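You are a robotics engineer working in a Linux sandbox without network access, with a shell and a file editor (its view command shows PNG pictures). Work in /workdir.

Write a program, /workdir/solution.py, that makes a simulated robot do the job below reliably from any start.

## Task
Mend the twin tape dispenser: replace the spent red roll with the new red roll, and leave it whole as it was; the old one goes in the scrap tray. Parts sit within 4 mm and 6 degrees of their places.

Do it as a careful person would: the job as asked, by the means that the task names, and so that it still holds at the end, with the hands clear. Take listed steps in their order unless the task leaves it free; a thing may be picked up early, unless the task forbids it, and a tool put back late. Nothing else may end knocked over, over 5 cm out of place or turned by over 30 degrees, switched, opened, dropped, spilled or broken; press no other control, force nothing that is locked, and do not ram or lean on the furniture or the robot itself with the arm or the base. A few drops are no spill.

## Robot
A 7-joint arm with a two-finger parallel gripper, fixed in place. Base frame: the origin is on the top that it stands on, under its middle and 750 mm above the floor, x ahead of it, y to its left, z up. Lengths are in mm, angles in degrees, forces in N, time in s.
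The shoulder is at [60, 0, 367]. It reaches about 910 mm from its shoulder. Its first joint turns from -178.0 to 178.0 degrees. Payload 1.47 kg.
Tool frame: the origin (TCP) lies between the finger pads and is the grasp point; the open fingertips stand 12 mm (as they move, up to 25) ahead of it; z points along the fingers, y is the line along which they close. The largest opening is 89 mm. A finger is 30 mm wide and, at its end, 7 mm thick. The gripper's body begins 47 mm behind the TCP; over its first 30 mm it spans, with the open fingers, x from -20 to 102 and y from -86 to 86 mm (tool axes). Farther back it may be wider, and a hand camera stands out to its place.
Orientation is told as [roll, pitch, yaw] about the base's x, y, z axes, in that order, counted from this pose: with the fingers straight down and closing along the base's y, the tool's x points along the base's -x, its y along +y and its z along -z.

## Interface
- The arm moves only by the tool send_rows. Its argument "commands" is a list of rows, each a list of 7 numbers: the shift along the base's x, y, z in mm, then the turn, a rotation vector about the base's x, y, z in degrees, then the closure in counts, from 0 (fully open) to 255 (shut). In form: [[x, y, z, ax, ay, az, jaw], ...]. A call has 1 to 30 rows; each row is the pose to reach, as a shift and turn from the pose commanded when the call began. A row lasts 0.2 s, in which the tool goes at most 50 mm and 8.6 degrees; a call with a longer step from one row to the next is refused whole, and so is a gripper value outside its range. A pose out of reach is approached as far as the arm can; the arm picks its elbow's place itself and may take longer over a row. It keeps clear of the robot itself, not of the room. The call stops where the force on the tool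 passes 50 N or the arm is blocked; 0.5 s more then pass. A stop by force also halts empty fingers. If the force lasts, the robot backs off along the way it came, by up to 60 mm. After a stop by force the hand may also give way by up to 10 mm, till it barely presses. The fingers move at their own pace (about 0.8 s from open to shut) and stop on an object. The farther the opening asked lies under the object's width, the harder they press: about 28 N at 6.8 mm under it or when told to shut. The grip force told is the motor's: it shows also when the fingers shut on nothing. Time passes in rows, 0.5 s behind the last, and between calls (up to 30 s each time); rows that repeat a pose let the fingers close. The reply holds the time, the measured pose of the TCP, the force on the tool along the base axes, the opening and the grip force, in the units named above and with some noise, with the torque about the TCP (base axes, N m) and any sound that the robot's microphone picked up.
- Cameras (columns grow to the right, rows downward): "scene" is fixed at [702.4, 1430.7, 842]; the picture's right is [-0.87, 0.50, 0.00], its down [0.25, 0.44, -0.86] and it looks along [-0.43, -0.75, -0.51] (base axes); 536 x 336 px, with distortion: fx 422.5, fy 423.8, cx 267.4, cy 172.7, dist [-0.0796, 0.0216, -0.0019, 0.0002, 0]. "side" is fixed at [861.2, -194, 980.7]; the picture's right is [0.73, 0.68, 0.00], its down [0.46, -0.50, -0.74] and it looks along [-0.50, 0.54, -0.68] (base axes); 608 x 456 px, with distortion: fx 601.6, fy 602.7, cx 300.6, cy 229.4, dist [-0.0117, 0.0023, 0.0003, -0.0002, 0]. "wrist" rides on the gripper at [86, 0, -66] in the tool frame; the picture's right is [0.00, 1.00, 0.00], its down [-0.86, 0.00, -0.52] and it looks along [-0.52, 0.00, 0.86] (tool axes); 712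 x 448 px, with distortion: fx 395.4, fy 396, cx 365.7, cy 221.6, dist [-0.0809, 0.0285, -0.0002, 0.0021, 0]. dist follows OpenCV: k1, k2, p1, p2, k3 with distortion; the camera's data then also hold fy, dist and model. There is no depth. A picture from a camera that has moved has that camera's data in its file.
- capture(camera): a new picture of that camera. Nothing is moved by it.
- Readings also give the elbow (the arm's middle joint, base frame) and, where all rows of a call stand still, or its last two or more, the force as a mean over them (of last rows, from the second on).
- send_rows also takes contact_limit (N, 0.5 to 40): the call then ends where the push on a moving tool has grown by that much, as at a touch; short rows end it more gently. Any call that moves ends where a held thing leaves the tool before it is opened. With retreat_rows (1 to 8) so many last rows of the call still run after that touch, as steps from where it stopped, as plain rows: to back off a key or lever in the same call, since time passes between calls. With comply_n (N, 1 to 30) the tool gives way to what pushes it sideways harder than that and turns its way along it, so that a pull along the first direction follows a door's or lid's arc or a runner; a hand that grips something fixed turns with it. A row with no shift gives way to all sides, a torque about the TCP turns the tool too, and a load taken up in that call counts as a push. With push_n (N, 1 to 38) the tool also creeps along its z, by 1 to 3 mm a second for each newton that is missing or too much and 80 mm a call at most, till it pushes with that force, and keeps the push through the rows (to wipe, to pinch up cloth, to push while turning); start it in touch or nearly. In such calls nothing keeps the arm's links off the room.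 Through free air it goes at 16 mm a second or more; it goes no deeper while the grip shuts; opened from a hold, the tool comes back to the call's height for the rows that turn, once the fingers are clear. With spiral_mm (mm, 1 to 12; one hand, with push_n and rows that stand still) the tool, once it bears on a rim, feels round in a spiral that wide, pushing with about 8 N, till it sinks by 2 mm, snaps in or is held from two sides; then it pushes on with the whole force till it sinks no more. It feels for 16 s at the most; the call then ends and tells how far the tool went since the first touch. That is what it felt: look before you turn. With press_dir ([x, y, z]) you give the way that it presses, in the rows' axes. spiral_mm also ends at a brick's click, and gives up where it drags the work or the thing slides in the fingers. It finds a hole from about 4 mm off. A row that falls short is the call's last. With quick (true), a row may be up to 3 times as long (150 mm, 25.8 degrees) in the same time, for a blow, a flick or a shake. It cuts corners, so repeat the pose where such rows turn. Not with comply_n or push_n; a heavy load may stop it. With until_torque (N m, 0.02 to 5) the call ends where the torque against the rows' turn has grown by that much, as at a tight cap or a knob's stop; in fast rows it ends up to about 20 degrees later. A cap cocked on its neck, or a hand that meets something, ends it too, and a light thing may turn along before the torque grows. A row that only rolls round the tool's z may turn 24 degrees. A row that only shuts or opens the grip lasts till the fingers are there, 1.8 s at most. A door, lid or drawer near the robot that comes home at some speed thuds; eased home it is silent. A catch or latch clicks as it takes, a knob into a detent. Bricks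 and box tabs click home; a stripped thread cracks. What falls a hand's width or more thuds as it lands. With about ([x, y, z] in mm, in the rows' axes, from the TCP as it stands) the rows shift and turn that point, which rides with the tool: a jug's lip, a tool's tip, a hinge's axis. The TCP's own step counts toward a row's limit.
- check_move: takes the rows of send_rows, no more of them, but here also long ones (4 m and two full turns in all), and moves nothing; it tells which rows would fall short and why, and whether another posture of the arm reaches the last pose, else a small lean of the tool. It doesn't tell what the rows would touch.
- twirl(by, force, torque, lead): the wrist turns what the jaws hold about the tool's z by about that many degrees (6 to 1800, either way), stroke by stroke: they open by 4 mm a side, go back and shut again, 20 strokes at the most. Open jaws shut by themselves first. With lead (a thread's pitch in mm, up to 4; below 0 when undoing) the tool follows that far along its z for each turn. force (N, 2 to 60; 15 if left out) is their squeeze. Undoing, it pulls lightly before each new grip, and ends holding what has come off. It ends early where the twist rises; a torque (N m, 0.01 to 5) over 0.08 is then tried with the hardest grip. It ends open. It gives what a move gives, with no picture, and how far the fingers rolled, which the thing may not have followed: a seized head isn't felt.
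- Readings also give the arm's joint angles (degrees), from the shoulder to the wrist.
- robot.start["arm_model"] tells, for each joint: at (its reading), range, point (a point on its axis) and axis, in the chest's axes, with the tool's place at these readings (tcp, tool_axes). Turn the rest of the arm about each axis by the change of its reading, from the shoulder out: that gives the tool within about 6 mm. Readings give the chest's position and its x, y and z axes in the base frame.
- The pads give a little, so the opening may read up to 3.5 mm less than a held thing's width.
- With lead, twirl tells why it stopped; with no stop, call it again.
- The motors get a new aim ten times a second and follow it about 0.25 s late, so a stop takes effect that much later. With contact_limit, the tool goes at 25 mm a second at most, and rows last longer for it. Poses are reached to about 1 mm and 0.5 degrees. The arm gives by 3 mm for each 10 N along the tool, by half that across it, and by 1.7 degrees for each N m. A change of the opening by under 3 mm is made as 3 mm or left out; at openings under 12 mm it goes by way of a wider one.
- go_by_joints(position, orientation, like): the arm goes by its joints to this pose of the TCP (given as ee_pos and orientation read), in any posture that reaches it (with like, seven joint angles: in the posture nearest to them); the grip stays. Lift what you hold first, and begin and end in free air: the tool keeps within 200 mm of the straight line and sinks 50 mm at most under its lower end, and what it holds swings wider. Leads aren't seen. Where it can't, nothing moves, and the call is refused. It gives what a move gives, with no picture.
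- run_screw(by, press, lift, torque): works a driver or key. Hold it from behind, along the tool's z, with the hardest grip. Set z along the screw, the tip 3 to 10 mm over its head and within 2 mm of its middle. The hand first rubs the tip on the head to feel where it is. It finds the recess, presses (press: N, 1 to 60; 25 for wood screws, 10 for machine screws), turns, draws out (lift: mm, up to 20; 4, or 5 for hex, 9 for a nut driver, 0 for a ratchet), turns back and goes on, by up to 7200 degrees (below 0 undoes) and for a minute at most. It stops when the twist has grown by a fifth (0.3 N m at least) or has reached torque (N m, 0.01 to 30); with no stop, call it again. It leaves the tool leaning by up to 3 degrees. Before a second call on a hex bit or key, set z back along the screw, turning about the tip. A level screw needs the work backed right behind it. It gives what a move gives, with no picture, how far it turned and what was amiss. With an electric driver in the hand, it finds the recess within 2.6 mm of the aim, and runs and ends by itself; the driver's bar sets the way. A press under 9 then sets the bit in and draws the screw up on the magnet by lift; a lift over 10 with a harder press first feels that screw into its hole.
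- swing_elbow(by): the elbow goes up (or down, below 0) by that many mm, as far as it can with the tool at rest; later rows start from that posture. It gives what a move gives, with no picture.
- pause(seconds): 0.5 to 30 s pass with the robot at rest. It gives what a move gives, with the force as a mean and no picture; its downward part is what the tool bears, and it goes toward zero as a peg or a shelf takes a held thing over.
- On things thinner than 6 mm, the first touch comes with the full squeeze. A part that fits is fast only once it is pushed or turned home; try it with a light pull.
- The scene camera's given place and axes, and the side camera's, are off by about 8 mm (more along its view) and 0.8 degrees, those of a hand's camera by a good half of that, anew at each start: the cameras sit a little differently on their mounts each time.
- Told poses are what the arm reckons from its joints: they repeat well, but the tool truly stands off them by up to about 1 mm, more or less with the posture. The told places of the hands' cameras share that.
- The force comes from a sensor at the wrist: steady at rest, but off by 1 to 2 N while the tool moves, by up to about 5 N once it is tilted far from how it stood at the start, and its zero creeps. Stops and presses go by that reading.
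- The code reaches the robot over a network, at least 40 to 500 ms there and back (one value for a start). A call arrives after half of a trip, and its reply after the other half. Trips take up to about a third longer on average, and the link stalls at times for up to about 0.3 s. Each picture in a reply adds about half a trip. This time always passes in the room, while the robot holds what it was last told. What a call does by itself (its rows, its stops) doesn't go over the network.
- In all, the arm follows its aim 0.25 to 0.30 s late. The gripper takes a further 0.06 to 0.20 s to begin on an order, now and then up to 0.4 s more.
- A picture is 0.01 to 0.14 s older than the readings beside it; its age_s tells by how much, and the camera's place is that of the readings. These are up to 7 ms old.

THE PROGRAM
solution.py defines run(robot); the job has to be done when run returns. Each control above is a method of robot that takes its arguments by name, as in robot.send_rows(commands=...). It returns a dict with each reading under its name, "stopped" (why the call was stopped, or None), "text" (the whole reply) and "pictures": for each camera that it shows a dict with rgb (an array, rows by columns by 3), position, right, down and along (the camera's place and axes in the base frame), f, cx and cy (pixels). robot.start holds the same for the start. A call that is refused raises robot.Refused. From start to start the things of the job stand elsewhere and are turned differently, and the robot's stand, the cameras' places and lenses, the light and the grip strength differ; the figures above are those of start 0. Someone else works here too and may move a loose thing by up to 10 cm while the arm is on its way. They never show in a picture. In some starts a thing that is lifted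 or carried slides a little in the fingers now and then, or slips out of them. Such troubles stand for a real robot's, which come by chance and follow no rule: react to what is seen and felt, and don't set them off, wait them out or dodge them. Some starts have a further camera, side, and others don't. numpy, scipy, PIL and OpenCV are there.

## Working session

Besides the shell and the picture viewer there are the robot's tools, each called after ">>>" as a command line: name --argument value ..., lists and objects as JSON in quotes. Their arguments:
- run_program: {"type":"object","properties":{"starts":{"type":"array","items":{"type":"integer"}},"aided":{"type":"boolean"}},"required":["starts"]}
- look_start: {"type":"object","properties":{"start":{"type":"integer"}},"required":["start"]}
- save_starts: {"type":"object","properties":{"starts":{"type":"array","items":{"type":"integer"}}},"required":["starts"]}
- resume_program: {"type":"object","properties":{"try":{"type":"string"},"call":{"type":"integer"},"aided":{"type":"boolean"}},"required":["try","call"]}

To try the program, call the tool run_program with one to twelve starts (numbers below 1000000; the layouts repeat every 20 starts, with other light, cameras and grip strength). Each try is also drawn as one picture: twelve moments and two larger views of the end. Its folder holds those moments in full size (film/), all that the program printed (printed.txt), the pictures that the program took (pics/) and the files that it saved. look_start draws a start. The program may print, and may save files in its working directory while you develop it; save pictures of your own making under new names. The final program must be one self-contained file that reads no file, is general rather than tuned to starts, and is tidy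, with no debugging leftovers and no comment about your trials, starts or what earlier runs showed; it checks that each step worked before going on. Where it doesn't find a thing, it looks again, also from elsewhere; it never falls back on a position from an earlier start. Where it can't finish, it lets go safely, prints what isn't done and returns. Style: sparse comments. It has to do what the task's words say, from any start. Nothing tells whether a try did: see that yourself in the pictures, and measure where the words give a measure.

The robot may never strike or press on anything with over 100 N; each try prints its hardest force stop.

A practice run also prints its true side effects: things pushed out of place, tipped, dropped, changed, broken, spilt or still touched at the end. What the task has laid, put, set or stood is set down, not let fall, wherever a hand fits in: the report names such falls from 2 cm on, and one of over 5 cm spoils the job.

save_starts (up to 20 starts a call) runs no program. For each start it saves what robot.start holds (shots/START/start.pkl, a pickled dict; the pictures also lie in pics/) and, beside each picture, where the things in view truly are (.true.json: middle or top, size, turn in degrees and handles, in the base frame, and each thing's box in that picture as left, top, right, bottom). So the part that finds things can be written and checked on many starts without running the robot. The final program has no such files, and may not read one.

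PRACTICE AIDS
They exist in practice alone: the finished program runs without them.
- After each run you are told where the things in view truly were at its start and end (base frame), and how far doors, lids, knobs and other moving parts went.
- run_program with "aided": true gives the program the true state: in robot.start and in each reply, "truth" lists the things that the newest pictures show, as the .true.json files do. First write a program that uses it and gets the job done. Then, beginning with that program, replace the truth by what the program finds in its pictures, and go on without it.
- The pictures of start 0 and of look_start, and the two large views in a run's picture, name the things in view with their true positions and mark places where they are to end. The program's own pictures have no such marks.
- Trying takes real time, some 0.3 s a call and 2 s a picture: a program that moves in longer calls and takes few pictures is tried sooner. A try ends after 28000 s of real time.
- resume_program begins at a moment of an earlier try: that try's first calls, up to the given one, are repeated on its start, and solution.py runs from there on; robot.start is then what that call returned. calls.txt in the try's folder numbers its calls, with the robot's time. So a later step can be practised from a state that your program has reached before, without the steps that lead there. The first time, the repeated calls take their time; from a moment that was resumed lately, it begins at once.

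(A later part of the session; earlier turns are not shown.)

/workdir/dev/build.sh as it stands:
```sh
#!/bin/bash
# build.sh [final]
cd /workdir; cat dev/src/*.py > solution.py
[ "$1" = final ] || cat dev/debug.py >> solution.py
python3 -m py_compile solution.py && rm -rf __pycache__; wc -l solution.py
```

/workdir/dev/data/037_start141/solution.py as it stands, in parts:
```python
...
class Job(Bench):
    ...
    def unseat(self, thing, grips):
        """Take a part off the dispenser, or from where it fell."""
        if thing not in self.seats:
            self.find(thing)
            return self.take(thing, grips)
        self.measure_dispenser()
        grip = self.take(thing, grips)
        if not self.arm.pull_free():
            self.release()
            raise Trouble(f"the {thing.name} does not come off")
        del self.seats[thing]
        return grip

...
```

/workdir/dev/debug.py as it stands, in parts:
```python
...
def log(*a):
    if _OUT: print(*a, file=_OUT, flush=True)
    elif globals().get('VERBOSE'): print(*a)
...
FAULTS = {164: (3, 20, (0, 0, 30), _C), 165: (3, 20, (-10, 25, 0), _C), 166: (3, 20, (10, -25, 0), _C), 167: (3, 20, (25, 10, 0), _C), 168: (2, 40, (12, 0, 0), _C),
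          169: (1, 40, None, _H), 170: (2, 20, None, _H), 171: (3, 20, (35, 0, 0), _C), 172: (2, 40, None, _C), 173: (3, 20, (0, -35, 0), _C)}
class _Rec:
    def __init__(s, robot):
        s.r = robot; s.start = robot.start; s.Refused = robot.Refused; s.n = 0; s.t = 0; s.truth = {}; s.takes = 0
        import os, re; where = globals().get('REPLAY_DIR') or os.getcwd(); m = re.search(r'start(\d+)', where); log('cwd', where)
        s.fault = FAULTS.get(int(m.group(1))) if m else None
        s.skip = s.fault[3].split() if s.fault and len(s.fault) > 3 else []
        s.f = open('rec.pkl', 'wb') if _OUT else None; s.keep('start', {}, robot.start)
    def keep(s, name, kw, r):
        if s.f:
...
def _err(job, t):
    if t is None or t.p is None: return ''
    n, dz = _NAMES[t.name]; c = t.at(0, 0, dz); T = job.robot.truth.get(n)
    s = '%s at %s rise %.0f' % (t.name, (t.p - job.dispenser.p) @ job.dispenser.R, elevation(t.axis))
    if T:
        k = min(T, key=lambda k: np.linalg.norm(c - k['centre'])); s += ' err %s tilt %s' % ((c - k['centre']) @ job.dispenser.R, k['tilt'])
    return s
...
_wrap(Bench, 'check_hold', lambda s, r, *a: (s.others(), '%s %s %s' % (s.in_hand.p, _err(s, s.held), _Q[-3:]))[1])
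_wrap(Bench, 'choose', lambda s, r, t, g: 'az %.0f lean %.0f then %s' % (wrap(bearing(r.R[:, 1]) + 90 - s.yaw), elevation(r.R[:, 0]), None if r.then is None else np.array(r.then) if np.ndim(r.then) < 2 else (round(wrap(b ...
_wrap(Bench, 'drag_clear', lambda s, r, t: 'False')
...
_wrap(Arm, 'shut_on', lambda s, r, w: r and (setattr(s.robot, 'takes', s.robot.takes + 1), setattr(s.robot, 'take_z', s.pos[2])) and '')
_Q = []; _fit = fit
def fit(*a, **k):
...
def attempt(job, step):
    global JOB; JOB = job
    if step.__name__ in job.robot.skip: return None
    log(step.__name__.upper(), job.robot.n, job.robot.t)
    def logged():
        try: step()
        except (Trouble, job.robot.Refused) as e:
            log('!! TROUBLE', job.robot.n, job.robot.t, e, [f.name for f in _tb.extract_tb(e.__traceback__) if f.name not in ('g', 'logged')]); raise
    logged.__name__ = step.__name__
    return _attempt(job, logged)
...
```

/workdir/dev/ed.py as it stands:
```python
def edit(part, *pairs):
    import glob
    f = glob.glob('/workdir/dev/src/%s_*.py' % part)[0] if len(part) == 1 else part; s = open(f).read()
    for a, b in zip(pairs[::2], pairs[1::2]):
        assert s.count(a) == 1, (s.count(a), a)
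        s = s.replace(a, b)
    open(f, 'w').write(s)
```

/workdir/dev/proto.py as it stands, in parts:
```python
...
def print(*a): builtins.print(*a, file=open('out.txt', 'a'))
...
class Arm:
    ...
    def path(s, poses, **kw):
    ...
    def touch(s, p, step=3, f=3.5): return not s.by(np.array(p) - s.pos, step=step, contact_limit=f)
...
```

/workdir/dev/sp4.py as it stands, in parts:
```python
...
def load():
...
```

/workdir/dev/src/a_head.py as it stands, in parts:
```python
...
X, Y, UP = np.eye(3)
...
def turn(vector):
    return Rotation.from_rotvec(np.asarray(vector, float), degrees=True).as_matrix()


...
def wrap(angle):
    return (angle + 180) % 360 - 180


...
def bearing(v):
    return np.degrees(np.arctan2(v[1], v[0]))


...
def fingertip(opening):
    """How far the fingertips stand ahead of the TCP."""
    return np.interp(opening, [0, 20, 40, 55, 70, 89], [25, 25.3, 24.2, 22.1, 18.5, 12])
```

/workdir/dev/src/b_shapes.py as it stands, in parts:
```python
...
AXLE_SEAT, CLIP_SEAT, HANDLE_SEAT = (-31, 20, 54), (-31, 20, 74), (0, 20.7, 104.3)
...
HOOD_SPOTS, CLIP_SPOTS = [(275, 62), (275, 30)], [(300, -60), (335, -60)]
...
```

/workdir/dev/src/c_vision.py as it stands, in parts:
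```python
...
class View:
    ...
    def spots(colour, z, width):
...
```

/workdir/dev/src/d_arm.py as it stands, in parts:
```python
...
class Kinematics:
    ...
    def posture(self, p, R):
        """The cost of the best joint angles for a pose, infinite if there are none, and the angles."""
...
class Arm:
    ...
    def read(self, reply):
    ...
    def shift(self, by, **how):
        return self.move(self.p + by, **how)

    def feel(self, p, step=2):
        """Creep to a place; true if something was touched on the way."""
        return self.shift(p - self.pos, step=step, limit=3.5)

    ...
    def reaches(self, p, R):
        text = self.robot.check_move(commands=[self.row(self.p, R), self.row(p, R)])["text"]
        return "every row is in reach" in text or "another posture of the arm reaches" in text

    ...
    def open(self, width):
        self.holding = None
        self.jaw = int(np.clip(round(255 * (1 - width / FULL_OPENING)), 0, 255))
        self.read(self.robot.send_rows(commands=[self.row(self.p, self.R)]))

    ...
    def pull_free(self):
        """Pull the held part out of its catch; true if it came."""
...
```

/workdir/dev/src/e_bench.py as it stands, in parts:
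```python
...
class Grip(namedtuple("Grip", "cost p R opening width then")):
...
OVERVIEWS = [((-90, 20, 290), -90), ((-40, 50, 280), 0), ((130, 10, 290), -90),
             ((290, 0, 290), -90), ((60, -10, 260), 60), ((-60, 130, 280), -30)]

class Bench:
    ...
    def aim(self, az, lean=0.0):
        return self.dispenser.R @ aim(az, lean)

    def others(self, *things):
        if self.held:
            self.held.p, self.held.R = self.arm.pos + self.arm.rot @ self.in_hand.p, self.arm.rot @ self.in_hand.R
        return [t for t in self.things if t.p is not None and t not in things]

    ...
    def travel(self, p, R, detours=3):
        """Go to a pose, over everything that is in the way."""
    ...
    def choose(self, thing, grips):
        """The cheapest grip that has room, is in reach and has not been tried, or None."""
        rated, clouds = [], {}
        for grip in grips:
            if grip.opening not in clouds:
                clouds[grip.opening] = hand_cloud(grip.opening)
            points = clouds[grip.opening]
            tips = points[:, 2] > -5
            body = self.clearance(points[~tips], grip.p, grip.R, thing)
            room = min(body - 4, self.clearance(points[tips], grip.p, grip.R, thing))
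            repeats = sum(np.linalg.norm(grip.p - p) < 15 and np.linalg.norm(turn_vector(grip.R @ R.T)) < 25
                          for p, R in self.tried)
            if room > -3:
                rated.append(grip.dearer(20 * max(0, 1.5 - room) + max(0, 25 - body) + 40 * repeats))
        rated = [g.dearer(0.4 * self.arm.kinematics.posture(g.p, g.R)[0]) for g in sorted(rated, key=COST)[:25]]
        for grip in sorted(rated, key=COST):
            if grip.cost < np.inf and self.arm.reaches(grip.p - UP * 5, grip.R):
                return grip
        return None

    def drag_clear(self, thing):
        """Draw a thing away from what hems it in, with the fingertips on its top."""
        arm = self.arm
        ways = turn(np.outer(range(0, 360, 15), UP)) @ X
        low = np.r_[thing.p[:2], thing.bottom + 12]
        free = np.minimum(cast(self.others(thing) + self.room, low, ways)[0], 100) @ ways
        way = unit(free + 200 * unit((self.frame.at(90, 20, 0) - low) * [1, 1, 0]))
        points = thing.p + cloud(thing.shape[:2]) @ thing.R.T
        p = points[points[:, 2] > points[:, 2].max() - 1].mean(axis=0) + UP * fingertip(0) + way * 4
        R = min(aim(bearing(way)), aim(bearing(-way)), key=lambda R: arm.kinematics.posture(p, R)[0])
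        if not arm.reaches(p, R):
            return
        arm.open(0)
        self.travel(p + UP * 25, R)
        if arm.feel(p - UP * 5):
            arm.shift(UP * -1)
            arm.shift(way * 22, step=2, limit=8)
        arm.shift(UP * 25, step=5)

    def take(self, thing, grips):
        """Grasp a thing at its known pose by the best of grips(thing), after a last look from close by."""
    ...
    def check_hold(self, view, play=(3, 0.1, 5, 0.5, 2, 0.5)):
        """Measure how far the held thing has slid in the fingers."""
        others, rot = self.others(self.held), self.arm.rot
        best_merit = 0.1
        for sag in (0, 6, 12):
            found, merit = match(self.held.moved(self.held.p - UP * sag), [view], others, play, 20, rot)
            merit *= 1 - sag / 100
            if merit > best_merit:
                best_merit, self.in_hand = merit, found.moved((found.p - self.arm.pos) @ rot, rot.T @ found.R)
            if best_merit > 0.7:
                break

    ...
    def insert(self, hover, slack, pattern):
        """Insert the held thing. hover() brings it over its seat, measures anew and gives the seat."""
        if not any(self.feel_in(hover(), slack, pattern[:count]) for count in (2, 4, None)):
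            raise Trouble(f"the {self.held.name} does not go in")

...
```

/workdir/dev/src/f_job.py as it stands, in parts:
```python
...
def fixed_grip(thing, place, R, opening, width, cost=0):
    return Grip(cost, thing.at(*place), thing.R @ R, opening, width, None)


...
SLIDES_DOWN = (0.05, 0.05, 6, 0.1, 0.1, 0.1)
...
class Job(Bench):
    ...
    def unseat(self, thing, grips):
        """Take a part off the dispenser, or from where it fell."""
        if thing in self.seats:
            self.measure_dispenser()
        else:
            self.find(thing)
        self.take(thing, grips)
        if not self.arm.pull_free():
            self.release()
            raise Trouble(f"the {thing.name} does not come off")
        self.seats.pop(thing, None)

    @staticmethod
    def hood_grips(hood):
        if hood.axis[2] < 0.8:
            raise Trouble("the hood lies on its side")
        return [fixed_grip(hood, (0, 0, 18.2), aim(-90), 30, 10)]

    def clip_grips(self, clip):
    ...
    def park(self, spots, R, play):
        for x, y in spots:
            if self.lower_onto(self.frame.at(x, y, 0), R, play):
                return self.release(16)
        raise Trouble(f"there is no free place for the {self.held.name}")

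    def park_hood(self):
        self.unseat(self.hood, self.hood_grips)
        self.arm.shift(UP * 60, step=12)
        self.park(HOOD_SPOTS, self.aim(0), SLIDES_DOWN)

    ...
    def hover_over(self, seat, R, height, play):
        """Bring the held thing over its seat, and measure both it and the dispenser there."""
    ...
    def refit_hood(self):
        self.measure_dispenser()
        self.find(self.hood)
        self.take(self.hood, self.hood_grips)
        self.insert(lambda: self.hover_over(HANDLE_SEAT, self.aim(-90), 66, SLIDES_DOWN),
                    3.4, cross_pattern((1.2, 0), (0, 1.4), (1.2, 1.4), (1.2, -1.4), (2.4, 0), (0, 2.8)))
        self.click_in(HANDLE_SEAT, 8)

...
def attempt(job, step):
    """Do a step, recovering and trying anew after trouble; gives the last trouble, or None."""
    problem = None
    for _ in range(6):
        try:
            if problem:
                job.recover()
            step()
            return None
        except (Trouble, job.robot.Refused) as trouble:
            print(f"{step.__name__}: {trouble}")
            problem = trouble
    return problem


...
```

```bash
cd /workdir && cat > /tmp/e.py <<'E'
import sys; sys.path.insert(0,'/workdir/dev')
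from ed import edit
edit('e','((290, 0, 290), -90)','((270, 10, 230), 0, 30)',
'            if room > -3:\n','            if room > -3 and repeats < 3:\n',
'''        p = points[points[:, 2] > points[:, 2].max() - 1].mean(axis=0) + UP * fingertip(0) + way * 4
        R = min(aim(bearing(way)), aim(bearing(-way)), key=lambda R: arm.kinematics.posture(p, R)[0])
        if not arm.reaches(p, R):
            return
        arm.open(0)
        self.travel(p + UP * 25, R)
        if arm.feel(p - UP * 5):
''','''        top = points[points[:, 2] > points[:, 2].max() - 1].mean(axis=0) + way * 4
        touches = []
        for az, (lean, edge) in product(range(0, 360, 45), ((0, 0), (25, -15))):
            R = aim(bearing(way) + az, lean)
            touches.append(Grip(lean + az % 180 / 9, top - R @ [edge, 0, fingertip(0)], R, 0, 0, None))
        if not (touch := self.choose(thing, touches)):
            return
        arm.open(0)
        self.travel(touch.p + UP * 25, touch.R)
        if arm.feel(touch.p - UP * 5):
''','''        others, rot = self.others(self.held), self.arm.rot
        best_merit = 0.1
''','''        others, rot = self.others(self.held), self.arm.rot
        best_merit, upright = 0.1, aim(bearing(rot[:, 1]) + 90)
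''','[view], others, play, 20, rot)','[view], others, play, 20, upright)')
edit('f','''        return [fixed_grip(hood, (0, 0, 18.2), aim(-90), 30, 10)]
''','''        return [fixed_grip(hood, (0, y, z), aim(-90, lean), 30, 10, 4 * lean)._replace(then=lean)
                for y, z, lean in ((0, 18.2, 0), (7, 22.6, 25))]
''','''        self.take(thing, grips)
        if not self.arm.pull_free():''','''        grip = self.take(thing, grips)
        if not self.arm.pull_free():''','''        self.seats.pop(thing, None)

    @staticmethod''','''        self.seats.pop(thing, None)
        return grip

    @staticmethod''','''        self.unseat(self.hood, self.hood_grips)
''','''        lean = self.unseat(self.hood, self.hood_grips).then
''','self.park(HOOD_SPOTS, self.aim(0), SLIDES_DOWN)','self.park(HOOD_SPOTS, self.aim(0, lean), SLIDES_DOWN)',
'''        self.take(self.hood, self.hood_grips)
        self.insert(lambda: self.hover_over(HANDLE_SEAT, self.aim(-90), 66, SLIDES_DOWN),''','''        lean = self.take(self.hood, self.hood_grips).then
        self.insert(lambda: self.hover_over(HANDLE_SEAT, self.aim(-90, lean), 66, SLIDES_DOWN),''',
'''    for _ in range(6):
        try:''','''    for _ in range(8):
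        try:''')
s=open('/workdir/dev/debug.py').read()
s=s.replace("class _Rec:","""_N = 'free_spool fit_spool seat_roll scrap_spent_roll'
SHIFTS = {174: ((95, 0, 20), (-40, 0, 100)), 175: ((60, -75, -25), (-60, 15, -70)), 176: ((90, 20, 0), (70, 10, 170)), 177: ((30, -60, 40), (90, 30, 45))}
FAULTS.update({k: (99, 0, None, _N) for k in SHIFTS})
class _Rec:""")
s=s.replace("s.skip = s.fault","s.shifts = SHIFTS.get(int(m.group(1))) if m else None\n        s.skip = s.fault")
s=s.replace("_Q = []; _fit = fit","""_park = Job.park
def _park2(s, spots, R, play):
    if not s.robot.shifts: return _park(s, spots, R, play)
    t = s.held; dx, dy, a = s.robot.shifts[t is s.clip]; x, y = spots[0]
    if t is s.hood and dx > 40:
        _park(s, spots, R, play); s.robot.takes -= 1
        s.take(t, lambda h: s.hood_grips(h)[1:]); s.arm.shift(UP * 40); R = s.aim(0, 25)
    if t is s.clip: a = np.clip(a, -30, 30)
    _park(s, [(x + dx, y + dy)], turn(UP * a) @ R, play)
    log('!! SHIFTED', _err(s, t)); s.robot.true_at = getattr(s.robot, 'true_at', []) + [(t, t.p - s.frame.R @ [dx, dy, 0], turn(-UP * a) @ t.R)]
    if t is s.clip:
        for t, p, R in s.robot.true_at: t.p, t.R = p, R
Job.park = _park2
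_Q = []; _fit = fit""")
s=s.replace("else (round(wrap(bearing(r.then","else (round(wrap(bearing(r.then")
open('/workdir/dev/debug.py','w').write(s)
E
python3 /tmp/e.py; dev/build.sh; python3 - <<'E'
import json,glob
for k in (14,15,16,17):
    T=json.load(open(glob.glob('/workdir/shots/%d/pics/*scene*.true.json'%k)[0])); T=T['things'] if isinstance(T,dict) else T
    print(k,[(t['name'],t.get('centre')) for t in T if t['name'] in('twin tape dispenser',)])
E
```

```text
1577 solution.py
14 [('twin tape dispenser', [250.0, 410.0, 37.0])]
15 [('twin tape dispenser', [250.0, 410.0, 37.0])]
16 [('twin tape dispenser', [150.0, 410.0, 37.0])]
17 [('twin tape dispenser', [150.0, 410.0, 37.0])]
```

```bash
cd /workdir && python3 - <<'E'
s=open('/workdir/dev/debug.py').read()
s=s.replace("SHIFTS = {174: ((95, 0, 20), (-40, 0, 100)), 175: ((60, -75, -25), (-60, 15, -70)), 176: ((90, 20, 0), (70, 10, 170)), 177: ((30, -60, 40), (90, 30, 45))}",
"SHIFTS = {174: ((95, 0, 15), (-40, 0, -15)), 175: ((70, 10, -15), (-45, 25, 20)), 176: ((90, 10, 0), (60, -10, 30))}")
s=s.replace("""    if t is s.clip:
        for t, p, R in s.robot.true_at: t.p, t.R = p, R
""","")
s=s.replace("    log(step.__name__.upper(), job","""    for t, p, R in getattr(job.robot, 'true_at', []) if job.robot.shifts else []:
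        if step.__name__ == 'refit_' + t.name: t.p, t.R = p, R
    log(step.__name__.upper(), job""")
s=s.replace("s.takes = 0\n","s.takes = 0; s.true_at = []\n")
open('/workdir/dev/debug.py','w').write(s)
E
dev/build.sh
```

```text
1577 solution.py
```

>>> run_program --starts '[168,171,174,175,176]' --aided true

```text
start 168: the program ran to its end; ended at 138 s after 94 calls; force stops 0; side effects: none; picture: runs/042_start168/film.png
truly, at the start (base frame, mm): ribbed spool middle [391.0, 20.0, 54.0], turned -25.0 degrees; green roll middle [391.0, 20.0, 54.0], turned -25.0 degrees; spool clip middle [391.0, 20.0, 74.0], turned 0.0 degrees; red roll middle [263.0, 123.0, 17.0], turned 114.0 degrees; spool clip middle [329.0, 20.0, 74.0], turned 0.0 degrees; dust hood middle [360.0, 21.0, 77.0], turned 0.0 degrees; spent red roll middle [329.0, 20.0, 54.0], turned -24.0 degrees; scrap tray top [522.0, 10.0, 14.0], turned 0.0 degrees; full tape end middle [322.0, 275.0, 6.0], turned 152.0 degrees; full tape roll middle [343.0, 267.0, 6.0], turned 0.0 degrees; cable hatch flap middle [550.0, 497.0, 27.0], turned to 37.0 degrees (shut 0.0, open 100.0); adapter lead middle [438.0, 473.0, -36.0]; tape spool middle [174.0, 198.0, 33.0], turned 28.0 degrees; nearly used-up tape roll middle [171.0, 198.0, 33.0], turned 16.0 degrees; tape dispenser middle [174.0, 184.0, 22.0], turned 1.0 degrees
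truly, at the end (base frame, mm): green roll middle [391.0, 20.0, 54.0], turned 89.0 degrees; spool clip middle [391.0, 20.0, 74.0], turned 0.0 degrees; red roll middle [263.0, 123.0, 17.0], turned 114.0 degrees; spool clip middle [378.0, 161.0, 9.0], turned -23.0 degrees; dust hood middle [636.0, 61.0, 35.0], turned 90.0 degrees; spent red roll middle [328.0, 20.0, 54.0], turned 88.0 degrees; scrap tray top [522.0, 10.0, 14.0], turned 0.0 degrees; full tape roll middle [343.0, 267.0, 6.0], turned 0.0 degrees; twin tape dispenser middle [360.0, 0.0, 37.0], turned 0.0 degrees; tape work board middle [380.0, 20.0, 5.0], turned 0.0 degrees; tape spool middle [174.0, 198.0, 33.0], turned 28.0 degrees; nearly used-up tape roll middle [171.0, 198.0, 33.0], turned 16.0 degrees; tape dispenser middle [174.0, 184.0, 22.0], turned 1.0 degrees; nearly used-up tape end middle [171.0, 187.0, 18.0], turned -179.0 degrees; scrap tray middle [522.0, 10.0, 24.0], turned 0.0 degrees; tape dispenser leaflet middle [698.0, 255.0, 133.0], turned 5.0 degrees
truly, parts that move: cable hatch flap turns from 0 (shut) to 100 (open) degrees: 37 at the start, 37 to 37 on the way, 37 at the end; top pedestal drawer slides from 0 (shut) to 405 (open) mm: 0 at the start, 0 to 0 on the way, 0 at the end
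park_clip: the part slipped out of the fingers
park_clip: there is no room to take the clip
park_clip: there is no room to take the clip
park_clip: there is no room to take the clip
park_clip: there is no room to take the clip
park_clip: there is no room to take the clip
park_clip: there is no room to take the clip
park_clip: there is no room to take the clip
Stopped, since there is no room to take the clip. Not done: take off the clip; take the spent roll off its spool; click the new roll onto the spool; seat the new roll; put the clip back; leave the spent roll in the tray; put the hood back; bring the hand clear.

start 171: the program ran to its end; ended at 420 s after 206 calls; force stops 0; side effects: none; picture: runs/042_start171/film.png
truly, at the start (base frame, mm): ribbed spool middle [230.0, 441.0, 54.0], turned 63.0 degrees; ribbed spool middle [230.0, 379.0, 54.0], turned 66.0 degrees; green roll middle [230.0, 441.0, 54.0], turned 63.0 degrees; spool clip middle [230.0, 441.0, 74.0], turned 90.0 degrees; red roll middle [260.0, 284.0, 20.0], turned 103.0 degrees; spool clip middle [230.0, 379.0, 74.0], turned 90.0 degrees; dust hood middle [229.0, 410.0, 77.0], turned 90.0 degrees; spent red roll middle [230.0, 379.0, 54.0], turned 66.0 degrees; scrap tray top [240.0, 572.0, 14.0], turned 90.0 degrees; twin tape dispenser middle [250.0, 410.0, 37.0], turned 90.0 degrees; tape work board middle [230.0, 430.0, 5.0], turned 90.0 degrees
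truly, at the end (base frame, mm): ribbed spool middle [230.0, 441.0, 54.0], turned 173.0 degrees; ribbed spool middle [230.0, 379.0, 54.0], turned 175.0 degrees; green roll middle [230.0, 441.0, 54.0], turned 173.0 degrees; spool clip middle [230.0, 441.0, 74.0], turned 90.0 degrees; red roll middle [260.0, 284.0, 20.0], turned 103.0 degrees; spool clip middle [230.0, 379.0, 74.0], turned 90.0 degrees; dust hood middle [189.0, 686.0, 35.0], turned 180.0 degrees; spent red roll middle [230.0, 379.0, 54.0], turned 175.0 degrees; scrap tray top [240.0, 572.0, 14.0], turned 90.0 degrees; twin tape dispenser middle [250.0, 410.0, 37.0], turned 90.0 degrees; tape work board middle [230.0, 430.0, 5.0], turned 90.0 degrees; scrap tray middle [240.0, 572.0, 24.0], turned 90.0 degrees; tape spool middle [52.0, 224.0, 33.0], turned 118.0 degrees; nearly used-up tape roll middle [52.0, 221.0, 33.0], turned 106.0 degrees; tape dispenser middle [66.0, 224.0, 22.0], turned 91.0 degrees; full tape roll middle [-17.0, 393.0, 6.0], turned 90.0 degrees
truly, parts that move: top pedestal drawer slides from 0 (shut) to 405 (open) mm: 0 at the start, 0 to 0 on the way, 0 at the end
refit_clip: the part slipped out of the fingers
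refit_clip: there is no room to take the clip
refit_clip: there is no room to take the clip
The new red roll is in, clip and hood are back on, and the spent roll is in the tray.

start 174: the program ran to its end; ended at 888 s after 515 calls; force stops 0; side effects: none; picture: runs/042_start174/film.png
truly, at the start (base frame, mm): ribbed spool middle [230.0, 441.0, 54.0], turned 63.0 degrees; ribbed spool middle [230.0, 379.0, 54.0], turned 66.0 degrees; green roll middle [230.0, 441.0, 54.0], turned 63.0 degrees; spool clip middle [230.0, 441.0, 74.0], turned 90.0 degrees; red roll middle [264.0, 238.0, 20.0], turned -2.0 degrees; spool clip middle [230.0, 379.0, 74.0], turned 90.0 degrees; dust hood middle [229.0, 410.0, 77.0], turned 90.0 degrees; spent red roll middle [230.0, 379.0, 54.0], turned 66.0 degrees; scrap tray top [240.0, 572.0, 14.0], turned 90.0 degrees; full tape roll middle [-17.0, 393.0, 6.0], turned 90.0 degrees; tape spool middle [51.0, 224.0, 33.0], turned 118.0 degrees; nearly used-up tape roll middle [51.0, 221.0, 33.0], turned 106.0 degrees; tape dispenser middle [66.0, 224.0, 22.0], turned 91.0 degrees; tape dispenser leaflet middle [11.0, 686.0, 133.0], turned 89.0 degrees; adapter lead middle [-223.0, 488.0, -36.0]; cable hatch flap middle [-247.0, 600.0, 27.0], turned to 37.0 degrees (shut 0.0, open 100.0)
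truly, at the end (base frame, mm): ribbed spool middle [229.0, 439.0, 54.0], turned -179.0 degrees; ribbed spool middle [230.0, 378.0, 54.0], turned -179.0 degrees; green roll middle [229.0, 439.0, 54.0], turned -179.0 degrees; spool clip middle [228.0, 439.0, 74.0], turned 91.0 degrees; red roll middle [264.0, 238.0, 20.0], turned -2.0 degrees; spool clip middle [229.0, 377.0, 74.0], turned 91.0 degrees; dust hood middle [228.0, 408.0, 77.0], turned 91.0 degrees; spent red roll middle [230.0, 378.0, 54.0], turned -179.0 degrees; scrap tray top [240.0, 572.0, 14.0], turned 90.0 degrees; twin tape dispenser middle [249.0, 409.0, 37.0], turned 91.0 degrees; tape work board middle [230.0, 430.0, 5.0], turned 90.0 degrees; scrap tray middle [240.0, 572.0, 24.0], turned 90.0 degrees; tape spool middle [51.0, 224.0, 33.0], turned 118.0 degrees; nearly used-up tape roll middle [51.0, 221.0, 33.0], turned 106.0 degrees; tape dispenser middle [66.0, 224.0, 22.0], turned 91.0 degrees; full tape roll middle [-17.0, 393.0, 6.0], turned 90.0 degrees
truly, parts that move: cable hatch flap turns from 0 (shut) to 100 (open) degrees: 37 at the start, 37 to 37 on the way, 37 at the end; top pedestal drawer slides from 0 (shut) to 405 (open) mm: 0 at the start, 0 to 0 on the way, 0 at the end
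refit_hood: the hood does not go in
refit_hood: the hood does not go in
refit_hood: the part slipped out of the fingers
refit_hood: the hood is not to be seen
refit_hood: the hood lies on its side
refit_hood: the hood is not to be seen
The new red roll is in, clip and hood are back on, and the spent roll is in the tray.

start 175: the program ran to its end; ended at 335 s after 182 calls; force stops 0; side effects: none; picture: runs/042_start175/film.png
truly, at the start (base frame, mm): ribbed spool middle [230.0, 441.0, 54.0], turned 65.0 degrees; ribbed spool middle [230.0, 379.0, 54.0], turned 65.0 degrees; green roll middle [230.0, 441.0, 54.0], turned 65.0 degrees; spool clip middle [230.0, 441.0, 74.0], turned 90.0 degrees; red roll middle [132.0, 435.0, 18.0], turned 38.0 degrees; spool clip middle [230.0, 379.0, 74.0], turned 90.0 degrees; dust hood middle [229.0, 410.0, 77.0], turned 90.0 degrees; spent red roll middle [230.0, 379.0, 54.0], turned 65.0 degrees; scrap tray top [240.0, 572.0, 14.0], turned 90.0 degrees; twin tape dispenser middle [250.0, 410.0, 37.0], turned 90.0 degrees; tape work board middle [230.0, 430.0, 5.0], turned 90.0 degrees; scrap tray middle [240.0, 572.0, 24.0], turned 90.0 degrees; tape spool middle [51.0, 224.0, 33.0], turned 118.0 degrees; nearly used-up tape roll middle [51.0, 221.0, 33.0], turned 106.0 degrees; tape dispenser middle [66.0, 224.0, 22.0], turned 91.0 degrees; full tape roll middle [-17.0, 393.0, 6.0], turned 90.0 degrees
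truly, at the end (base frame, mm): ribbed spool middle [228.0, 439.0, 54.0], turned -179.0 degrees; ribbed spool middle [229.0, 377.0, 54.0], turned -179.0 degrees; green roll middle [228.0, 439.0, 54.0], turned -179.0 degrees; spool clip middle [228.0, 439.0, 74.0], turned 91.0 degrees; red roll middle [132.0, 435.0, 18.0], turned 38.0 degrees; spool clip middle [229.0, 377.0, 74.0], turned 91.0 degrees; dust hood middle [227.0, 408.0, 77.0], turned 91.0 degrees; spent red roll middle [229.0, 377.0, 54.0], turned -179.0 degrees; scrap tray top [235.0, 566.0, 14.0], turned 89.0 degrees; twin tape dispenser middle [248.0, 408.0, 37.0], turned 91.0 degrees; tape work board middle [230.0, 430.0, 5.0], turned 90.0 degrees; scrap tray middle [235.0, 566.0, 24.0], turned 89.0 degrees; tape spool middle [51.0, 224.0, 33.0], turned 118.0 degrees; nearly used-up tape roll middle [51.0, 221.0, 33.0], turned 106.0 degrees; tape dispenser middle [66.0, 224.0, 22.0], turned 91.0 degrees; full tape roll middle [-17.0, 393.0, 6.0], turned 90.0 degrees
truly, parts that move: top pedestal drawer slides from 0 (shut) to 405 (open) mm: 0 at the start, 0 to 0 on the way, 0 at the end
The new red roll is in, clip and hood are back on, and the spent roll is in the tray.

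start 176: the program ran to its end; ended at 356 s after 237 calls; force stops 0; side effects: none; picture: runs/042_start176/film.png
truly, at the start (base frame, mm): ribbed spool middle [130.0, 441.0, 54.0], turned 61.0 degrees; ribbed spool middle [130.0, 379.0, 54.0], turned 64.0 degrees; green roll middle [130.0, 441.0, 54.0], turned 61.0 degrees; spool clip middle [130.0, 441.0, 74.0], turned 90.0 degrees; red roll middle [100.0, 286.0, 20.0], turned -3.0 degrees; spool clip middle [130.0, 379.0, 74.0], turned 90.0 degrees; dust hood middle [129.0, 410.0, 77.0], turned 90.0 degrees; spent red roll middle [130.0, 379.0, 54.0], turned 64.0 degrees; scrap tray top [140.0, 572.0, 14.0], turned 90.0 degrees; twin tape dispenser middle [150.0, 410.0, 37.0], turned 90.0 degrees; tape work board middle [130.0, 430.0, 5.0], turned 90.0 degrees; scrap tray middle [140.0, 572.0, 24.0], turned 90.0 degrees; tape spool middle [-49.0, 224.0, 33.0], turned 118.0 degrees
truly, at the end (base frame, mm): ribbed spool middle [130.0, 379.0, 54.0], turned 178.0 degrees; green roll middle [129.0, 441.0, 54.0], turned 178.0 degrees; spool clip middle [129.0, 441.0, 74.0], turned 90.0 degrees; red roll middle [100.0, 286.0, 20.0], turned -3.0 degrees; spool clip middle [130.0, 379.0, 75.0], turned 89.0 degrees; dust hood middle [77.0, 777.0, 35.0], turned -180.0 degrees; spent red roll middle [130.0, 379.0, 54.0], turned 178.0 degrees; scrap tray top [140.0, 572.0, 14.0], turned 90.0 degrees; twin tape dispenser middle [150.0, 410.0, 37.0], turned 90.0 degrees; tape work board middle [130.0, 430.0, 5.0], turned 90.0 degrees; tape dispenser middle [-34.0, 224.0, 22.0], turned 91.0 degrees; tape spool middle [-49.0, 224.0, 33.0], turned 118.0 degrees; nearly used-up tape roll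 middle [-49.0, 221.0, 33.0], turned 106.0 degrees; scrap tray middle [140.0, 572.0, 24.0], turned 90.0 degrees; full tape roll middle [-117.0, 393.0, 6.0], turned 90.0 degrees; tape dispenser leaflet middle [-121.0, 683.0, 133.0], turned 81.0 degrees
truly, parts that move: top pedestal drawer slides from 0 (shut) to 405 (open) mm: 0 at the start, 0 to 0 on the way, 0 at the end; cable hatch flap turns from 0 (shut) to 100 (open) degrees: 37 at the start, 37 to 37 on the way, 37 at the end
park_clip: there is no free way for the hand
park_clip: the clip has moved
park_clip: the clip has moved
park_clip: the clip has moved
park_clip: there is no free way for the hand
park_clip: there is no free way for the hand
park_clip: there is no free way for the hand
park_clip: there is no free way for the hand
Stopped, since there is no free way for the hand. Not done: take off the clip; take the spent roll off its spool; click the new roll onto the spool; seat the new roll; put the clip back; leave the spent roll in the tray; put the hood back; bring the hand clear.
```

```bash
cd /workdir && for s in 174 175 176; do echo == $s; sed -n '/PARK_HOOD/,$p' runs/042_start$s/out.txt | cut -c1-170 | grep -v "check_dispenser True" | awk 'NR<=62' ; done
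```

```text
== 174
PARK_HOOD 25 31.1
   28 34.9 choose az -90 lean 0 then 0
   34 43.7 take [-0.2  0.  18.3] hood at [ -0.   20.7 104.3] rise 90 err [-0.5  0.1  0. ] tilt 0 w 9.9 [1.0]
       37 46.3 ['heard: pop'] [0.1, -0.6, -0.5]
   41 52.4 check_hold [-0.2  0.  18.8] hood at [274.9  61.9  96.3] rise 90 err [-0.8 -0.  -1. ] tilt 0 [0.36, 0.36, 0.36]
   43 58.8 feel True short [ 0.3  0.3 10.9] f [ 0.  -0.4  0.6]
   46 61.4 choose az -0 lean 25 then 25
   52 70.6 take [-3.   0.  23.5] hood at [274.2  61.2  61.2] rise 90 err [-1.4 -0.8 -1.1] tilt 0 w 9.9 [0.92]
   55 75.0 check_hold [-3.   0.  23.5] hood at [370.   61.8  97.2] rise 90 err [-1.7 -0.5 -1.1] tilt 0 [0.0, 0.12, 0.0]
   57 81.5 feel True short [ 0.3  0.7 10.6] f [-0.1  0.5  0.6]
!! SHIFTED hood at [370.5  61.4  60.9] rise 90 err [ -1.2  -0.9 -37.4] tilt 0
PARK_CLIP 59 84.2
   62 87.2 choose az 0 lean -30 then None
   68 97.2 take [-1.7  0.  35.5] clip at [-31.  20.  74.] rise 90 err [-0.4 -0.1  0. ] tilt 0 w 18.0 [0.76]
       70 98.9 ['heard: pop'] [-0.1, -0.6, 0.1]
   77 111.9 check_hold [-3.1  0.  35.8] clip at [259.4 -63.8  58.3] rise -0 err [-1.6 -0.1  2.3] tilt 89 [0.99, 0.76, 0.86]
   79 117.5 feel True short [ 0.7  0.7 14.2] f [0.3 0.7 1.3]
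!! SHIFTED clip at [260.6 -64.4  27. ] rise -1 err [ -0.4  -0.8 -29. ] tilt 89
REFIT_CLIP 81 120.0
   87 133.3 spot True 0.95/2 clip at [261.3 -63.7  24.5] rise 0 err [-0.7 -0.  -0.5] tilt 90
   87 133.3 choose False
   88 133.3 choose az -169 lean 0 then (-116, 0, 18)
   94 150.8 take [-3.  -0.  36.4] clip at [261.7 -63.5  24.5] rise 0 err [-0.4  0.2 -0.5] tilt 90 w 18.0 [1.0]
   99 156.9 check_hold [-3.4  0.  36.4] clip at [162.7  -6.5  73.6] rise 0 err [-0.3  0.6 -0.4] tilt 90 [0.98, 1.0, 0.95]
   101 163.0 feel True short [ 0.5  0.6 11.8] f [ 0.  -0.2  0.8]
   107 169.2 spot True 0.93/2 clip at [163.5  -8.   38.5] rise 0 err [-0.5  0.1 -0.5] tilt 90
   108 169.2 choose az 65 lean 60 then None
   109 169.2 choose az 65 lean 60 then None
   117 183.5 take [-2.6 -0.  35.9] clip at [163.5  -7.8  38.5] rise 0 err [-0.5  0.3 -0.5] tilt 90 w 18.0 [1.0]
   123 192.2 check_hold [-2.   0.  35.4] clip at [-30.3  19.7 122.4] rise 90 err [ 0.4 -0.4 -0.6] tilt 0 [0.93, 1.0, 0.97]
   125 199.4 feel True short [0.3 0.2 4.1] f [-0.1  0.1  0.5]
       128 203.8 ['heard: snap'] [-1.8, -0.5, 9.2]
   129 204.7 press True clip at [-30.7  19.6  73.7] rise 90
REFIT_HOOD 131 207.4
   137 214.3 spot False 0.00/2 hood at [277.1  57.4  60.9] rise 90 err [-96.2   0.2  -1.4] tilt 0
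   141 224.3 spot True 0.79/4 hood at [373.1  56.9  62.3] rise 90 err [-0.2 -0.3 -0. ] tilt 0
   145 245.8 spot True 0.91/2 hood at [372.7  56.7  62.3] rise 90 err [-0.6 -0.5 -0. ] tilt 0
   146 245.8 choose az 14 lean 25 then 25
   153 259.7 take [-3.7  0.  23.9] hood at [372.2  56.   62.3] rise 90 err [-1.1 -1.2 -0. ] tilt 0 w 9.9 [0.91]
   157 267.5 check_hold [-3.7  0.  23.9] hood at [  0.7  21.4 170.4] rise 90 err [-0.9  0.8  6.1] tilt 3 [0.04, 0.44, 0.82]
   159 275.9 feel True short [-0.   0.3 13. ] f [0.1 0.2 0.9]
   162 280.2 feel True short [ 0.4 -0.1 13.2] f [ 0.  -0.4  1.1]
   165 283.5 feel True short [ 0.1  1.1 12.9] f [ 0.3 -0.2  0.8]
   170 288.0 check_hold [-3.7  0.  23.9] hood at [  0.1  20.6 171.1] rise 90 err [-0.6  0.2  6.8] tilt 3 [0.04, 0.48, 0.82]
   172 296.2 feel True short [-0.5  0.5 12.8] f [ 0.1 -0.3  0.6]
   175 299.7 feel True short [ 0.1  0.  12.7] f [ 0.  -0.6  0.8]
   178 303.3 feel True short [ 0.4  1.  12.9] f [ 0.3 -0.2  1.1]
   181 306.8 feel True short [ 0.4  0.3 12.9] f [ 0.3 -0.2  0.7]
   184 310.3 feel True short [ 0.2  0.7 12.5] f [ 0.3 -0.1  0.2]
   189 314.6 check_hold [-3.7  0.  23.9] hood at [  0.1  20.4 170.5] rise 90 err [-0.8  0.2  6.2] tilt 2 [0.04, 0.6, 0.82]
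   191 323.0 feel True short [ 0.2  0.1 12.1] f [ 0.2 -0.4  1. ]
   194 326.4 feel True short [ 0.3  0.  12.2] f [-0.2 -0.8  0.8]
   197 330.4 feel True short [-0.2  0.  11.9] f [0.2 0.4 1.3]
   200 334.8 feel True short [-0.2  0.8 11.6] f [0.3 0.7 1.1]
   203 338.2 feel True short [ 0.3  0.6 13.2] f [ 0.4 -0.6  1.4]
   206 341.4 feel True short [ 0.6  0.5 15.3] f [ 0.5 -0.1  0.6]
   209 344.9 feel True short [-0.2  0.1 13.6] f [ 0.5 -0.8  0.6]
   212 348.2 feel True short [ 0.5  0.4 15.6] f [-0.1  1.7 -0.1]
   215 351.8 feel True short [ 0.2 -0.  14.2] f [ 0.2 -1.   0.9]
   218 355.6 feel True short [-0.2  1.  10.5] f [-0.1  0.5  0.8]
   221 358.6 feel True short [-0.2 -0.6 15. ] f [-0.2 -1.4  1.2]
   224 361.9 feel True short [ 0.5  1.1 15.3] f [ 0.1  1.7 -0.2]
== 175
PARK_HOOD 26 34.9
   29 38.1 choose az -90 lean 0 then 0
   35 48.3 take [-0.3 -0.  18.2] hood at [ -0.   20.7 104.3] rise 90 err [-0.2  0.3  0. ] tilt 0 w 10.0 [1.0]
       39 52.1 ['heard: pop'] [0.4, -0.6, -0.6]
   43 58.4 check_hold [-0.3 -0.  18.9] hood at [275.   62.   96.6] rise 90 err [-0.1 -0.5 -0.7] tilt 0 [0.36, 0.36, 0.36]
   45 65.0 feel True short [ 0.2  1.  11.3] f [0.2 0.  0.6]
   48 67.9 choose az -0 lean 25 then 25
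   54 77.6 take [-3.9  0.  23.7] hood at [275.   61.7  61.6] rise 90 err [-1.1  0.2 -0.7] tilt 0 w 10.0 [0.92]
   59 83.2 check_hold [-6.2  0.  28.6] hood at [345.1  71.8  92.1] rise 90 err [-1.   0.3 -6.2] tilt 0 [0.36, 0.4, 0.4]
   61 89.8 feel True short [-0.2  0.1  5.6] f [0.5 0.2 0.4]
!! SHIFTED hood at [345.3  72.   55.9] rise 90 err [ -0.8   0.5 -42.4] tilt 0
PARK_CLIP 63 92.4
   66 94.6 choose az 0 lean -30 then None
   72 105.3 take [-1.6  0.  35.3] clip at [-31.  20.  74.] rise 90 err [-0.4  0.4  0. ] tilt 0 w 18.0 [0.79]
       74 107.2 ['heard: pop'] [0.2, 0.0, -0.1]
   80 119.0 check_hold [-1.4 -0.  36.1] clip at [257.7 -38.5  59.8] rise 0 err [-0.1 -0.2 -0.2] tilt 94 [0.44, 0.44, 0.38]
   82 125.3 feel True short [ 0.6  0.7 13.8] f [-0.4  0.5  0.2]
!! SHIFTED clip at [257.3 -39.5  26.3] rise 0 err [ -0.5  -1.2 -33.7] tilt 94
REFIT_CLIP 84 128.0
   90 141.2 spot True 0.93/2 clip at [259.5 -38.   24.5] rise 0 err [-0.3  0.3 -0.5] tilt 90
   94 148.6 spot True 0.92/2 clip at [259.8 -37.6  24.5] rise -0 err [-0.   0.7 -0.5] tilt 90
   94 148.6 choose False
   95 148.6 choose az -133 lean 0 then (-116, 0, 18)
   101 168.4 take [-4.3  0.  37. ] clip at [259.7 -37.9  24.5] rise -0 err [-0.1  0.4 -0.5] tilt 90 w 18.0 [1.0]
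   106 174.5 check_hold [-4.5 -0.  36. ] clip at [163.8  -6.4  74.2] rise 0 err [-0.3  0.9  0.2] tilt 90 [0.95, 1.0, 1.0]
   108 180.8 feel True short [ 0.4  0.1 12.3] f [0.5 0.1 0.2]
   114 187.3 spot True 0.93/2 clip at [164.1  -7.3  38.5] rise 0 err [ 0.   0.  -0.5] tilt 90
   115 187.3 choose az 65 lean 60 then None
   116 187.3 choose az 65 lean 60 then None
   124 202.7 take [-2.  -0.  35.9] clip at [163.8  -6.6  38.5] rise 0 err [-0.3  0.7 -0.5] tilt 90 w 18.0 [0.99]
   130 211.6 check_hold [-1.8 -0.  35.6] clip at [-30.7  20.2 122.1] rise 90 err [-0.1 -0.3  0.1] tilt 0 [0.93, 0.99, 1.0]
   132 219.0 feel True short [ 0.6 -0.3  4.2] f [0.  0.3 0.3]
       135 223.6 ['heard: snap'] [-1.7, -1.8, 9.7]
   136 224.5 press True clip at [-30.8  19.7  73.7] rise 90
REFIT_HOOD 138 227.4
   144 235.6 spot True 0.64/2 hood at [348.4  66.8  62.3] rise 90 err [-0.3  0.1 -0. ] tilt 0
   148 250.3 spot True 0.65/4 hood at [348.4  66.5  62.3] rise 90 err [-0.3 -0.2 -0. ] tilt 0
   152 281.0 spot True 0.91/2 hood at [348.2  66.4  62.3] rise 90 err [-0.5 -0.3 -0. ] tilt 0
   153 281.0 choose az -15 lean 25 then 25
   160 294.7 take [-2.9 -0.  23.3] hood at [348.5  66.9  62.3] rise 90 err [-0.2  0.2 -0. ] tilt 0 w 10.0 [1.0]
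   163 299.3 check_hold [-2.9 -0.  23.3] hood at [ -0.2  21.1 170.6] rise 90 err [-0.4  0.6  0.3] tilt 0 [0.52, 0.6, 0.42]
   166 308.9 feel True short [0.8 0.2 8.1] f [-0.1  0.2  0.2]
   169 312.9 feel True short [-0.7 -0.2  4.9] f [ 0.4 -0.6  0.3]
       178 328.2 ['heard: snap'] [-1.0, -6.7, 26.8]
   179 329.1 press True hood at [  0.1  21.6 104.4] rise 89
STEP_BACK 181 332.4
cpu 59.372692942
== 176
PARK_HOOD 26 35.1
   29 38.7 choose az -90 lean 0 then 0
   35 48.5 take [ 0.5  0.  18.4] hood at [  0.   20.7 104.3] rise 90 err [ 0.2 -0.2  0. ] tilt 0 w 10.1 [1.0]
       38 51.6 ['heard: pop'] [0.4, 0.4, -0.8]
   42 57.9 check_hold [ 0.5  0.  19.3] hood at [275.2  62.3  96.3] rise 90 err [-0.6 -0.8 -1. ] tilt 0 [0.4, 0.4, 0.4]
   44 64.4 feel True short [-0.1  0.2 11.6] f [0.5 0.1 0.2]
   47 67.2 choose az -0 lean 25 then 25
   53 77.3 take [-3.1 -0.  23.2] hood at [275.1  62.   61.9] rise 90 err [-0.7 -1.1 -0.4] tilt 0 w 10.1 [0.95]
   56 80.1 check_hold [-4.2 -0.  25.4] hood at [365.3  72.   95. ] rise 90 err [-0.5 -1.3 -2.3] tilt 0 [0.24, 0.28, 0.16]
   58 87.0 feel True short [-0.1  0.5  9.3] f [0.4 0.  0.4]
!! SHIFTED hood at [365.8  72.6  59.6] rise 90 err [  0.   -0.6 -37.7] tilt 0
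PARK_CLIP 60 89.7
   63 92.3 choose az 0 lean -30 then None
   69 102.9 take [-1.8  0.  36.4] clip at [-31.  20.  74.] rise 90 err [0.3 0.6 0. ] tilt 0 w 18.0 [0.8]
       70 103.9 ['heard: pop'] [3.7, 0.2, -0.1]
!! TROUBLE 71 105.3 there is no free way for the hand ['park_clip', '_park2', 'park', 'lower_onto', 'travel']
   74 116.5 feel True short [ 0.1  0.1 26.6] f [0.6 0.4 0.5]
   80 123.1 spot True 0.88/2 clip at [-30.1  17.9  80. ] rise 90 err [ 1.1 -2.5  5. ] tilt 0
   81 123.1 choose az 0 lean -30 then None
   85 127.8 spot True 0.90/2 clip at [-30.9  20.1  80. ] rise 90 err [ 0.3 -0.3  5. ] tilt 0
   86 127.8 choose az 0 lean -30 then None
!! TROUBLE 89 131.7 the clip has moved ['park_clip', 'unseat', 'take']
   94 137.6 spot True 0.87/2 clip at [-30.1  17.9  80. ] rise 90 err [ 1.1 -2.4  5. ] tilt 0
   95 137.6 choose az 1 lean -30 then None
   99 143.1 spot True 0.85/2 clip at [-30.7  20.2  80. ] rise 90 err [ 0.6 -0.1  5. ] tilt 0
   100 143.1 choose az 0 lean -30 then None
!! TROUBLE 103 147.6 the clip has moved ['park_clip', 'unseat', 'take']
   108 154.2 spot True 0.89/2 clip at [-30.1  17.8  80. ] rise 90 err [ 1.1 -2.6  5. ] tilt 0
   109 154.2 choose az 0 lean -30 then None
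   113 160.6 spot True 0.89/2 clip at [-31.2  20.2  80. ] rise 90 err [ 0.1 -0.2  5. ] tilt 0
   114 160.6 choose az 0 lean -30 then None
!! TROUBLE 117 165.1 the clip has moved ['park_clip', 'unseat', 'take']
   122 171.1 spot True 0.88/2 clip at [-31.2  19.6  75.6] rise 90 err [ 0.1 -0.7  0.6] tilt 0
   123 171.1 choose az 180 lean -30 then None
   127 176.9 spot True 0.90/2 clip at [-31.2  20.   75.5] rise 89 err [ 0.1 -0.3  0.5] tilt 0
   128 176.9 choose az -180 lean -31 then None
   135 190.8 take [-1.2  0.  36.8] clip at [-31.   20.   75.5] rise 89 err [ 0.2 -0.4  0.5] tilt 0 w 18.0 [0.99]
!! TROUBLE 142 197.9 there is no free way for the hand ['park_clip', '_park2', 'park', 'lower_onto', 'travel']
   145 210.2 feel True short [ 0.5  0.1 25.3] f [ 0.7 -0.5  0.6]
   152 219.6 spot True 0.88/2 clip at [-30.3  17.7  80. ] rise 90 err [ 1.  -2.6  5. ] tilt 0
   153 219.6 choose az -180 lean -30 then None
   157 225.1 spot True 0.91/2 clip at [-31.1  20.2  80. ] rise 90 err [ 0.2 -0.2  5. ] tilt 0
   158 225.1 choose az -180 lean -30 then None
   165 239.2 take [-1.9  0.  35.4] clip at [-31.2  20.2  80. ] rise 90 err [ 0.  -0.2  5. ] tilt 0 w 18.0 [0.84]
!! TROUBLE 172 246.4 there is no free way for the hand ['park_clip', '_park2', 'park', 'lower_onto', 'travel']
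   175 258.8 feel True short [ 0.5  0.4 25.3] f [ 0.3 -0.5  1. ]
   182 268.1 spot True 0.88/2 clip at [-30.   17.9  80. ] rise 90 err [ 1.3 -2.4  5. ] tilt 0
   183 268.1 choose az -180 lean -30 then None
   187 273.6 spot True 0.87/2 clip at [-30.2  20.1  80. ] rise 90 err [ 1.  -0.3  5. ] tilt 0
   188 273.6 choose az -180 lean -30 then None
   195 287.7 take [-1.9 -0.  35.8] clip at [-30.5  20.3  80. ] rise 90 err [ 0.8 -0.1  5. ] tilt 0 w 18.4 [0.83]
!! TROUBLE 202 294.9 there is no free way for the hand ['park_clip', '_park2', 'park', 'lower_onto', 'travel']
   205 307.1 feel True short [-0.   0.4 24.9] f [ 0.3 -0.2  0.1]
   212 316.3 spot True 0.90/2 clip at [-30.2  17.7  80. ] rise 90 err [ 1.  -1.7  5. ] tilt 0
   213 316.3 choose az 180 lean -30 then None
   217 320.9 spot True 0.88/2 clip at [-30.9  20.3  80. ] rise 90 err [0.4 0.9 5. ] tilt 0
   218 320.9 choose az 179 lean -30 then None
   225 333.9 take [-1.6 -0.  36.3] clip at [-31.   19.8  80. ] rise 90 err [0.2 0.4 5. ] tilt 0 w 18.0 [0.74]
!! TROUBLE 232 341.0 there is no free way for the hand ['park_clip', '_park2', 'park', 'lower_onto', 'travel']
RECOVER 232 341.0
   235 353.1 feel True short [-0.1  0.  24.5] f [ 0.5 -0.2 -0.1]
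cpu 38.54138043
```

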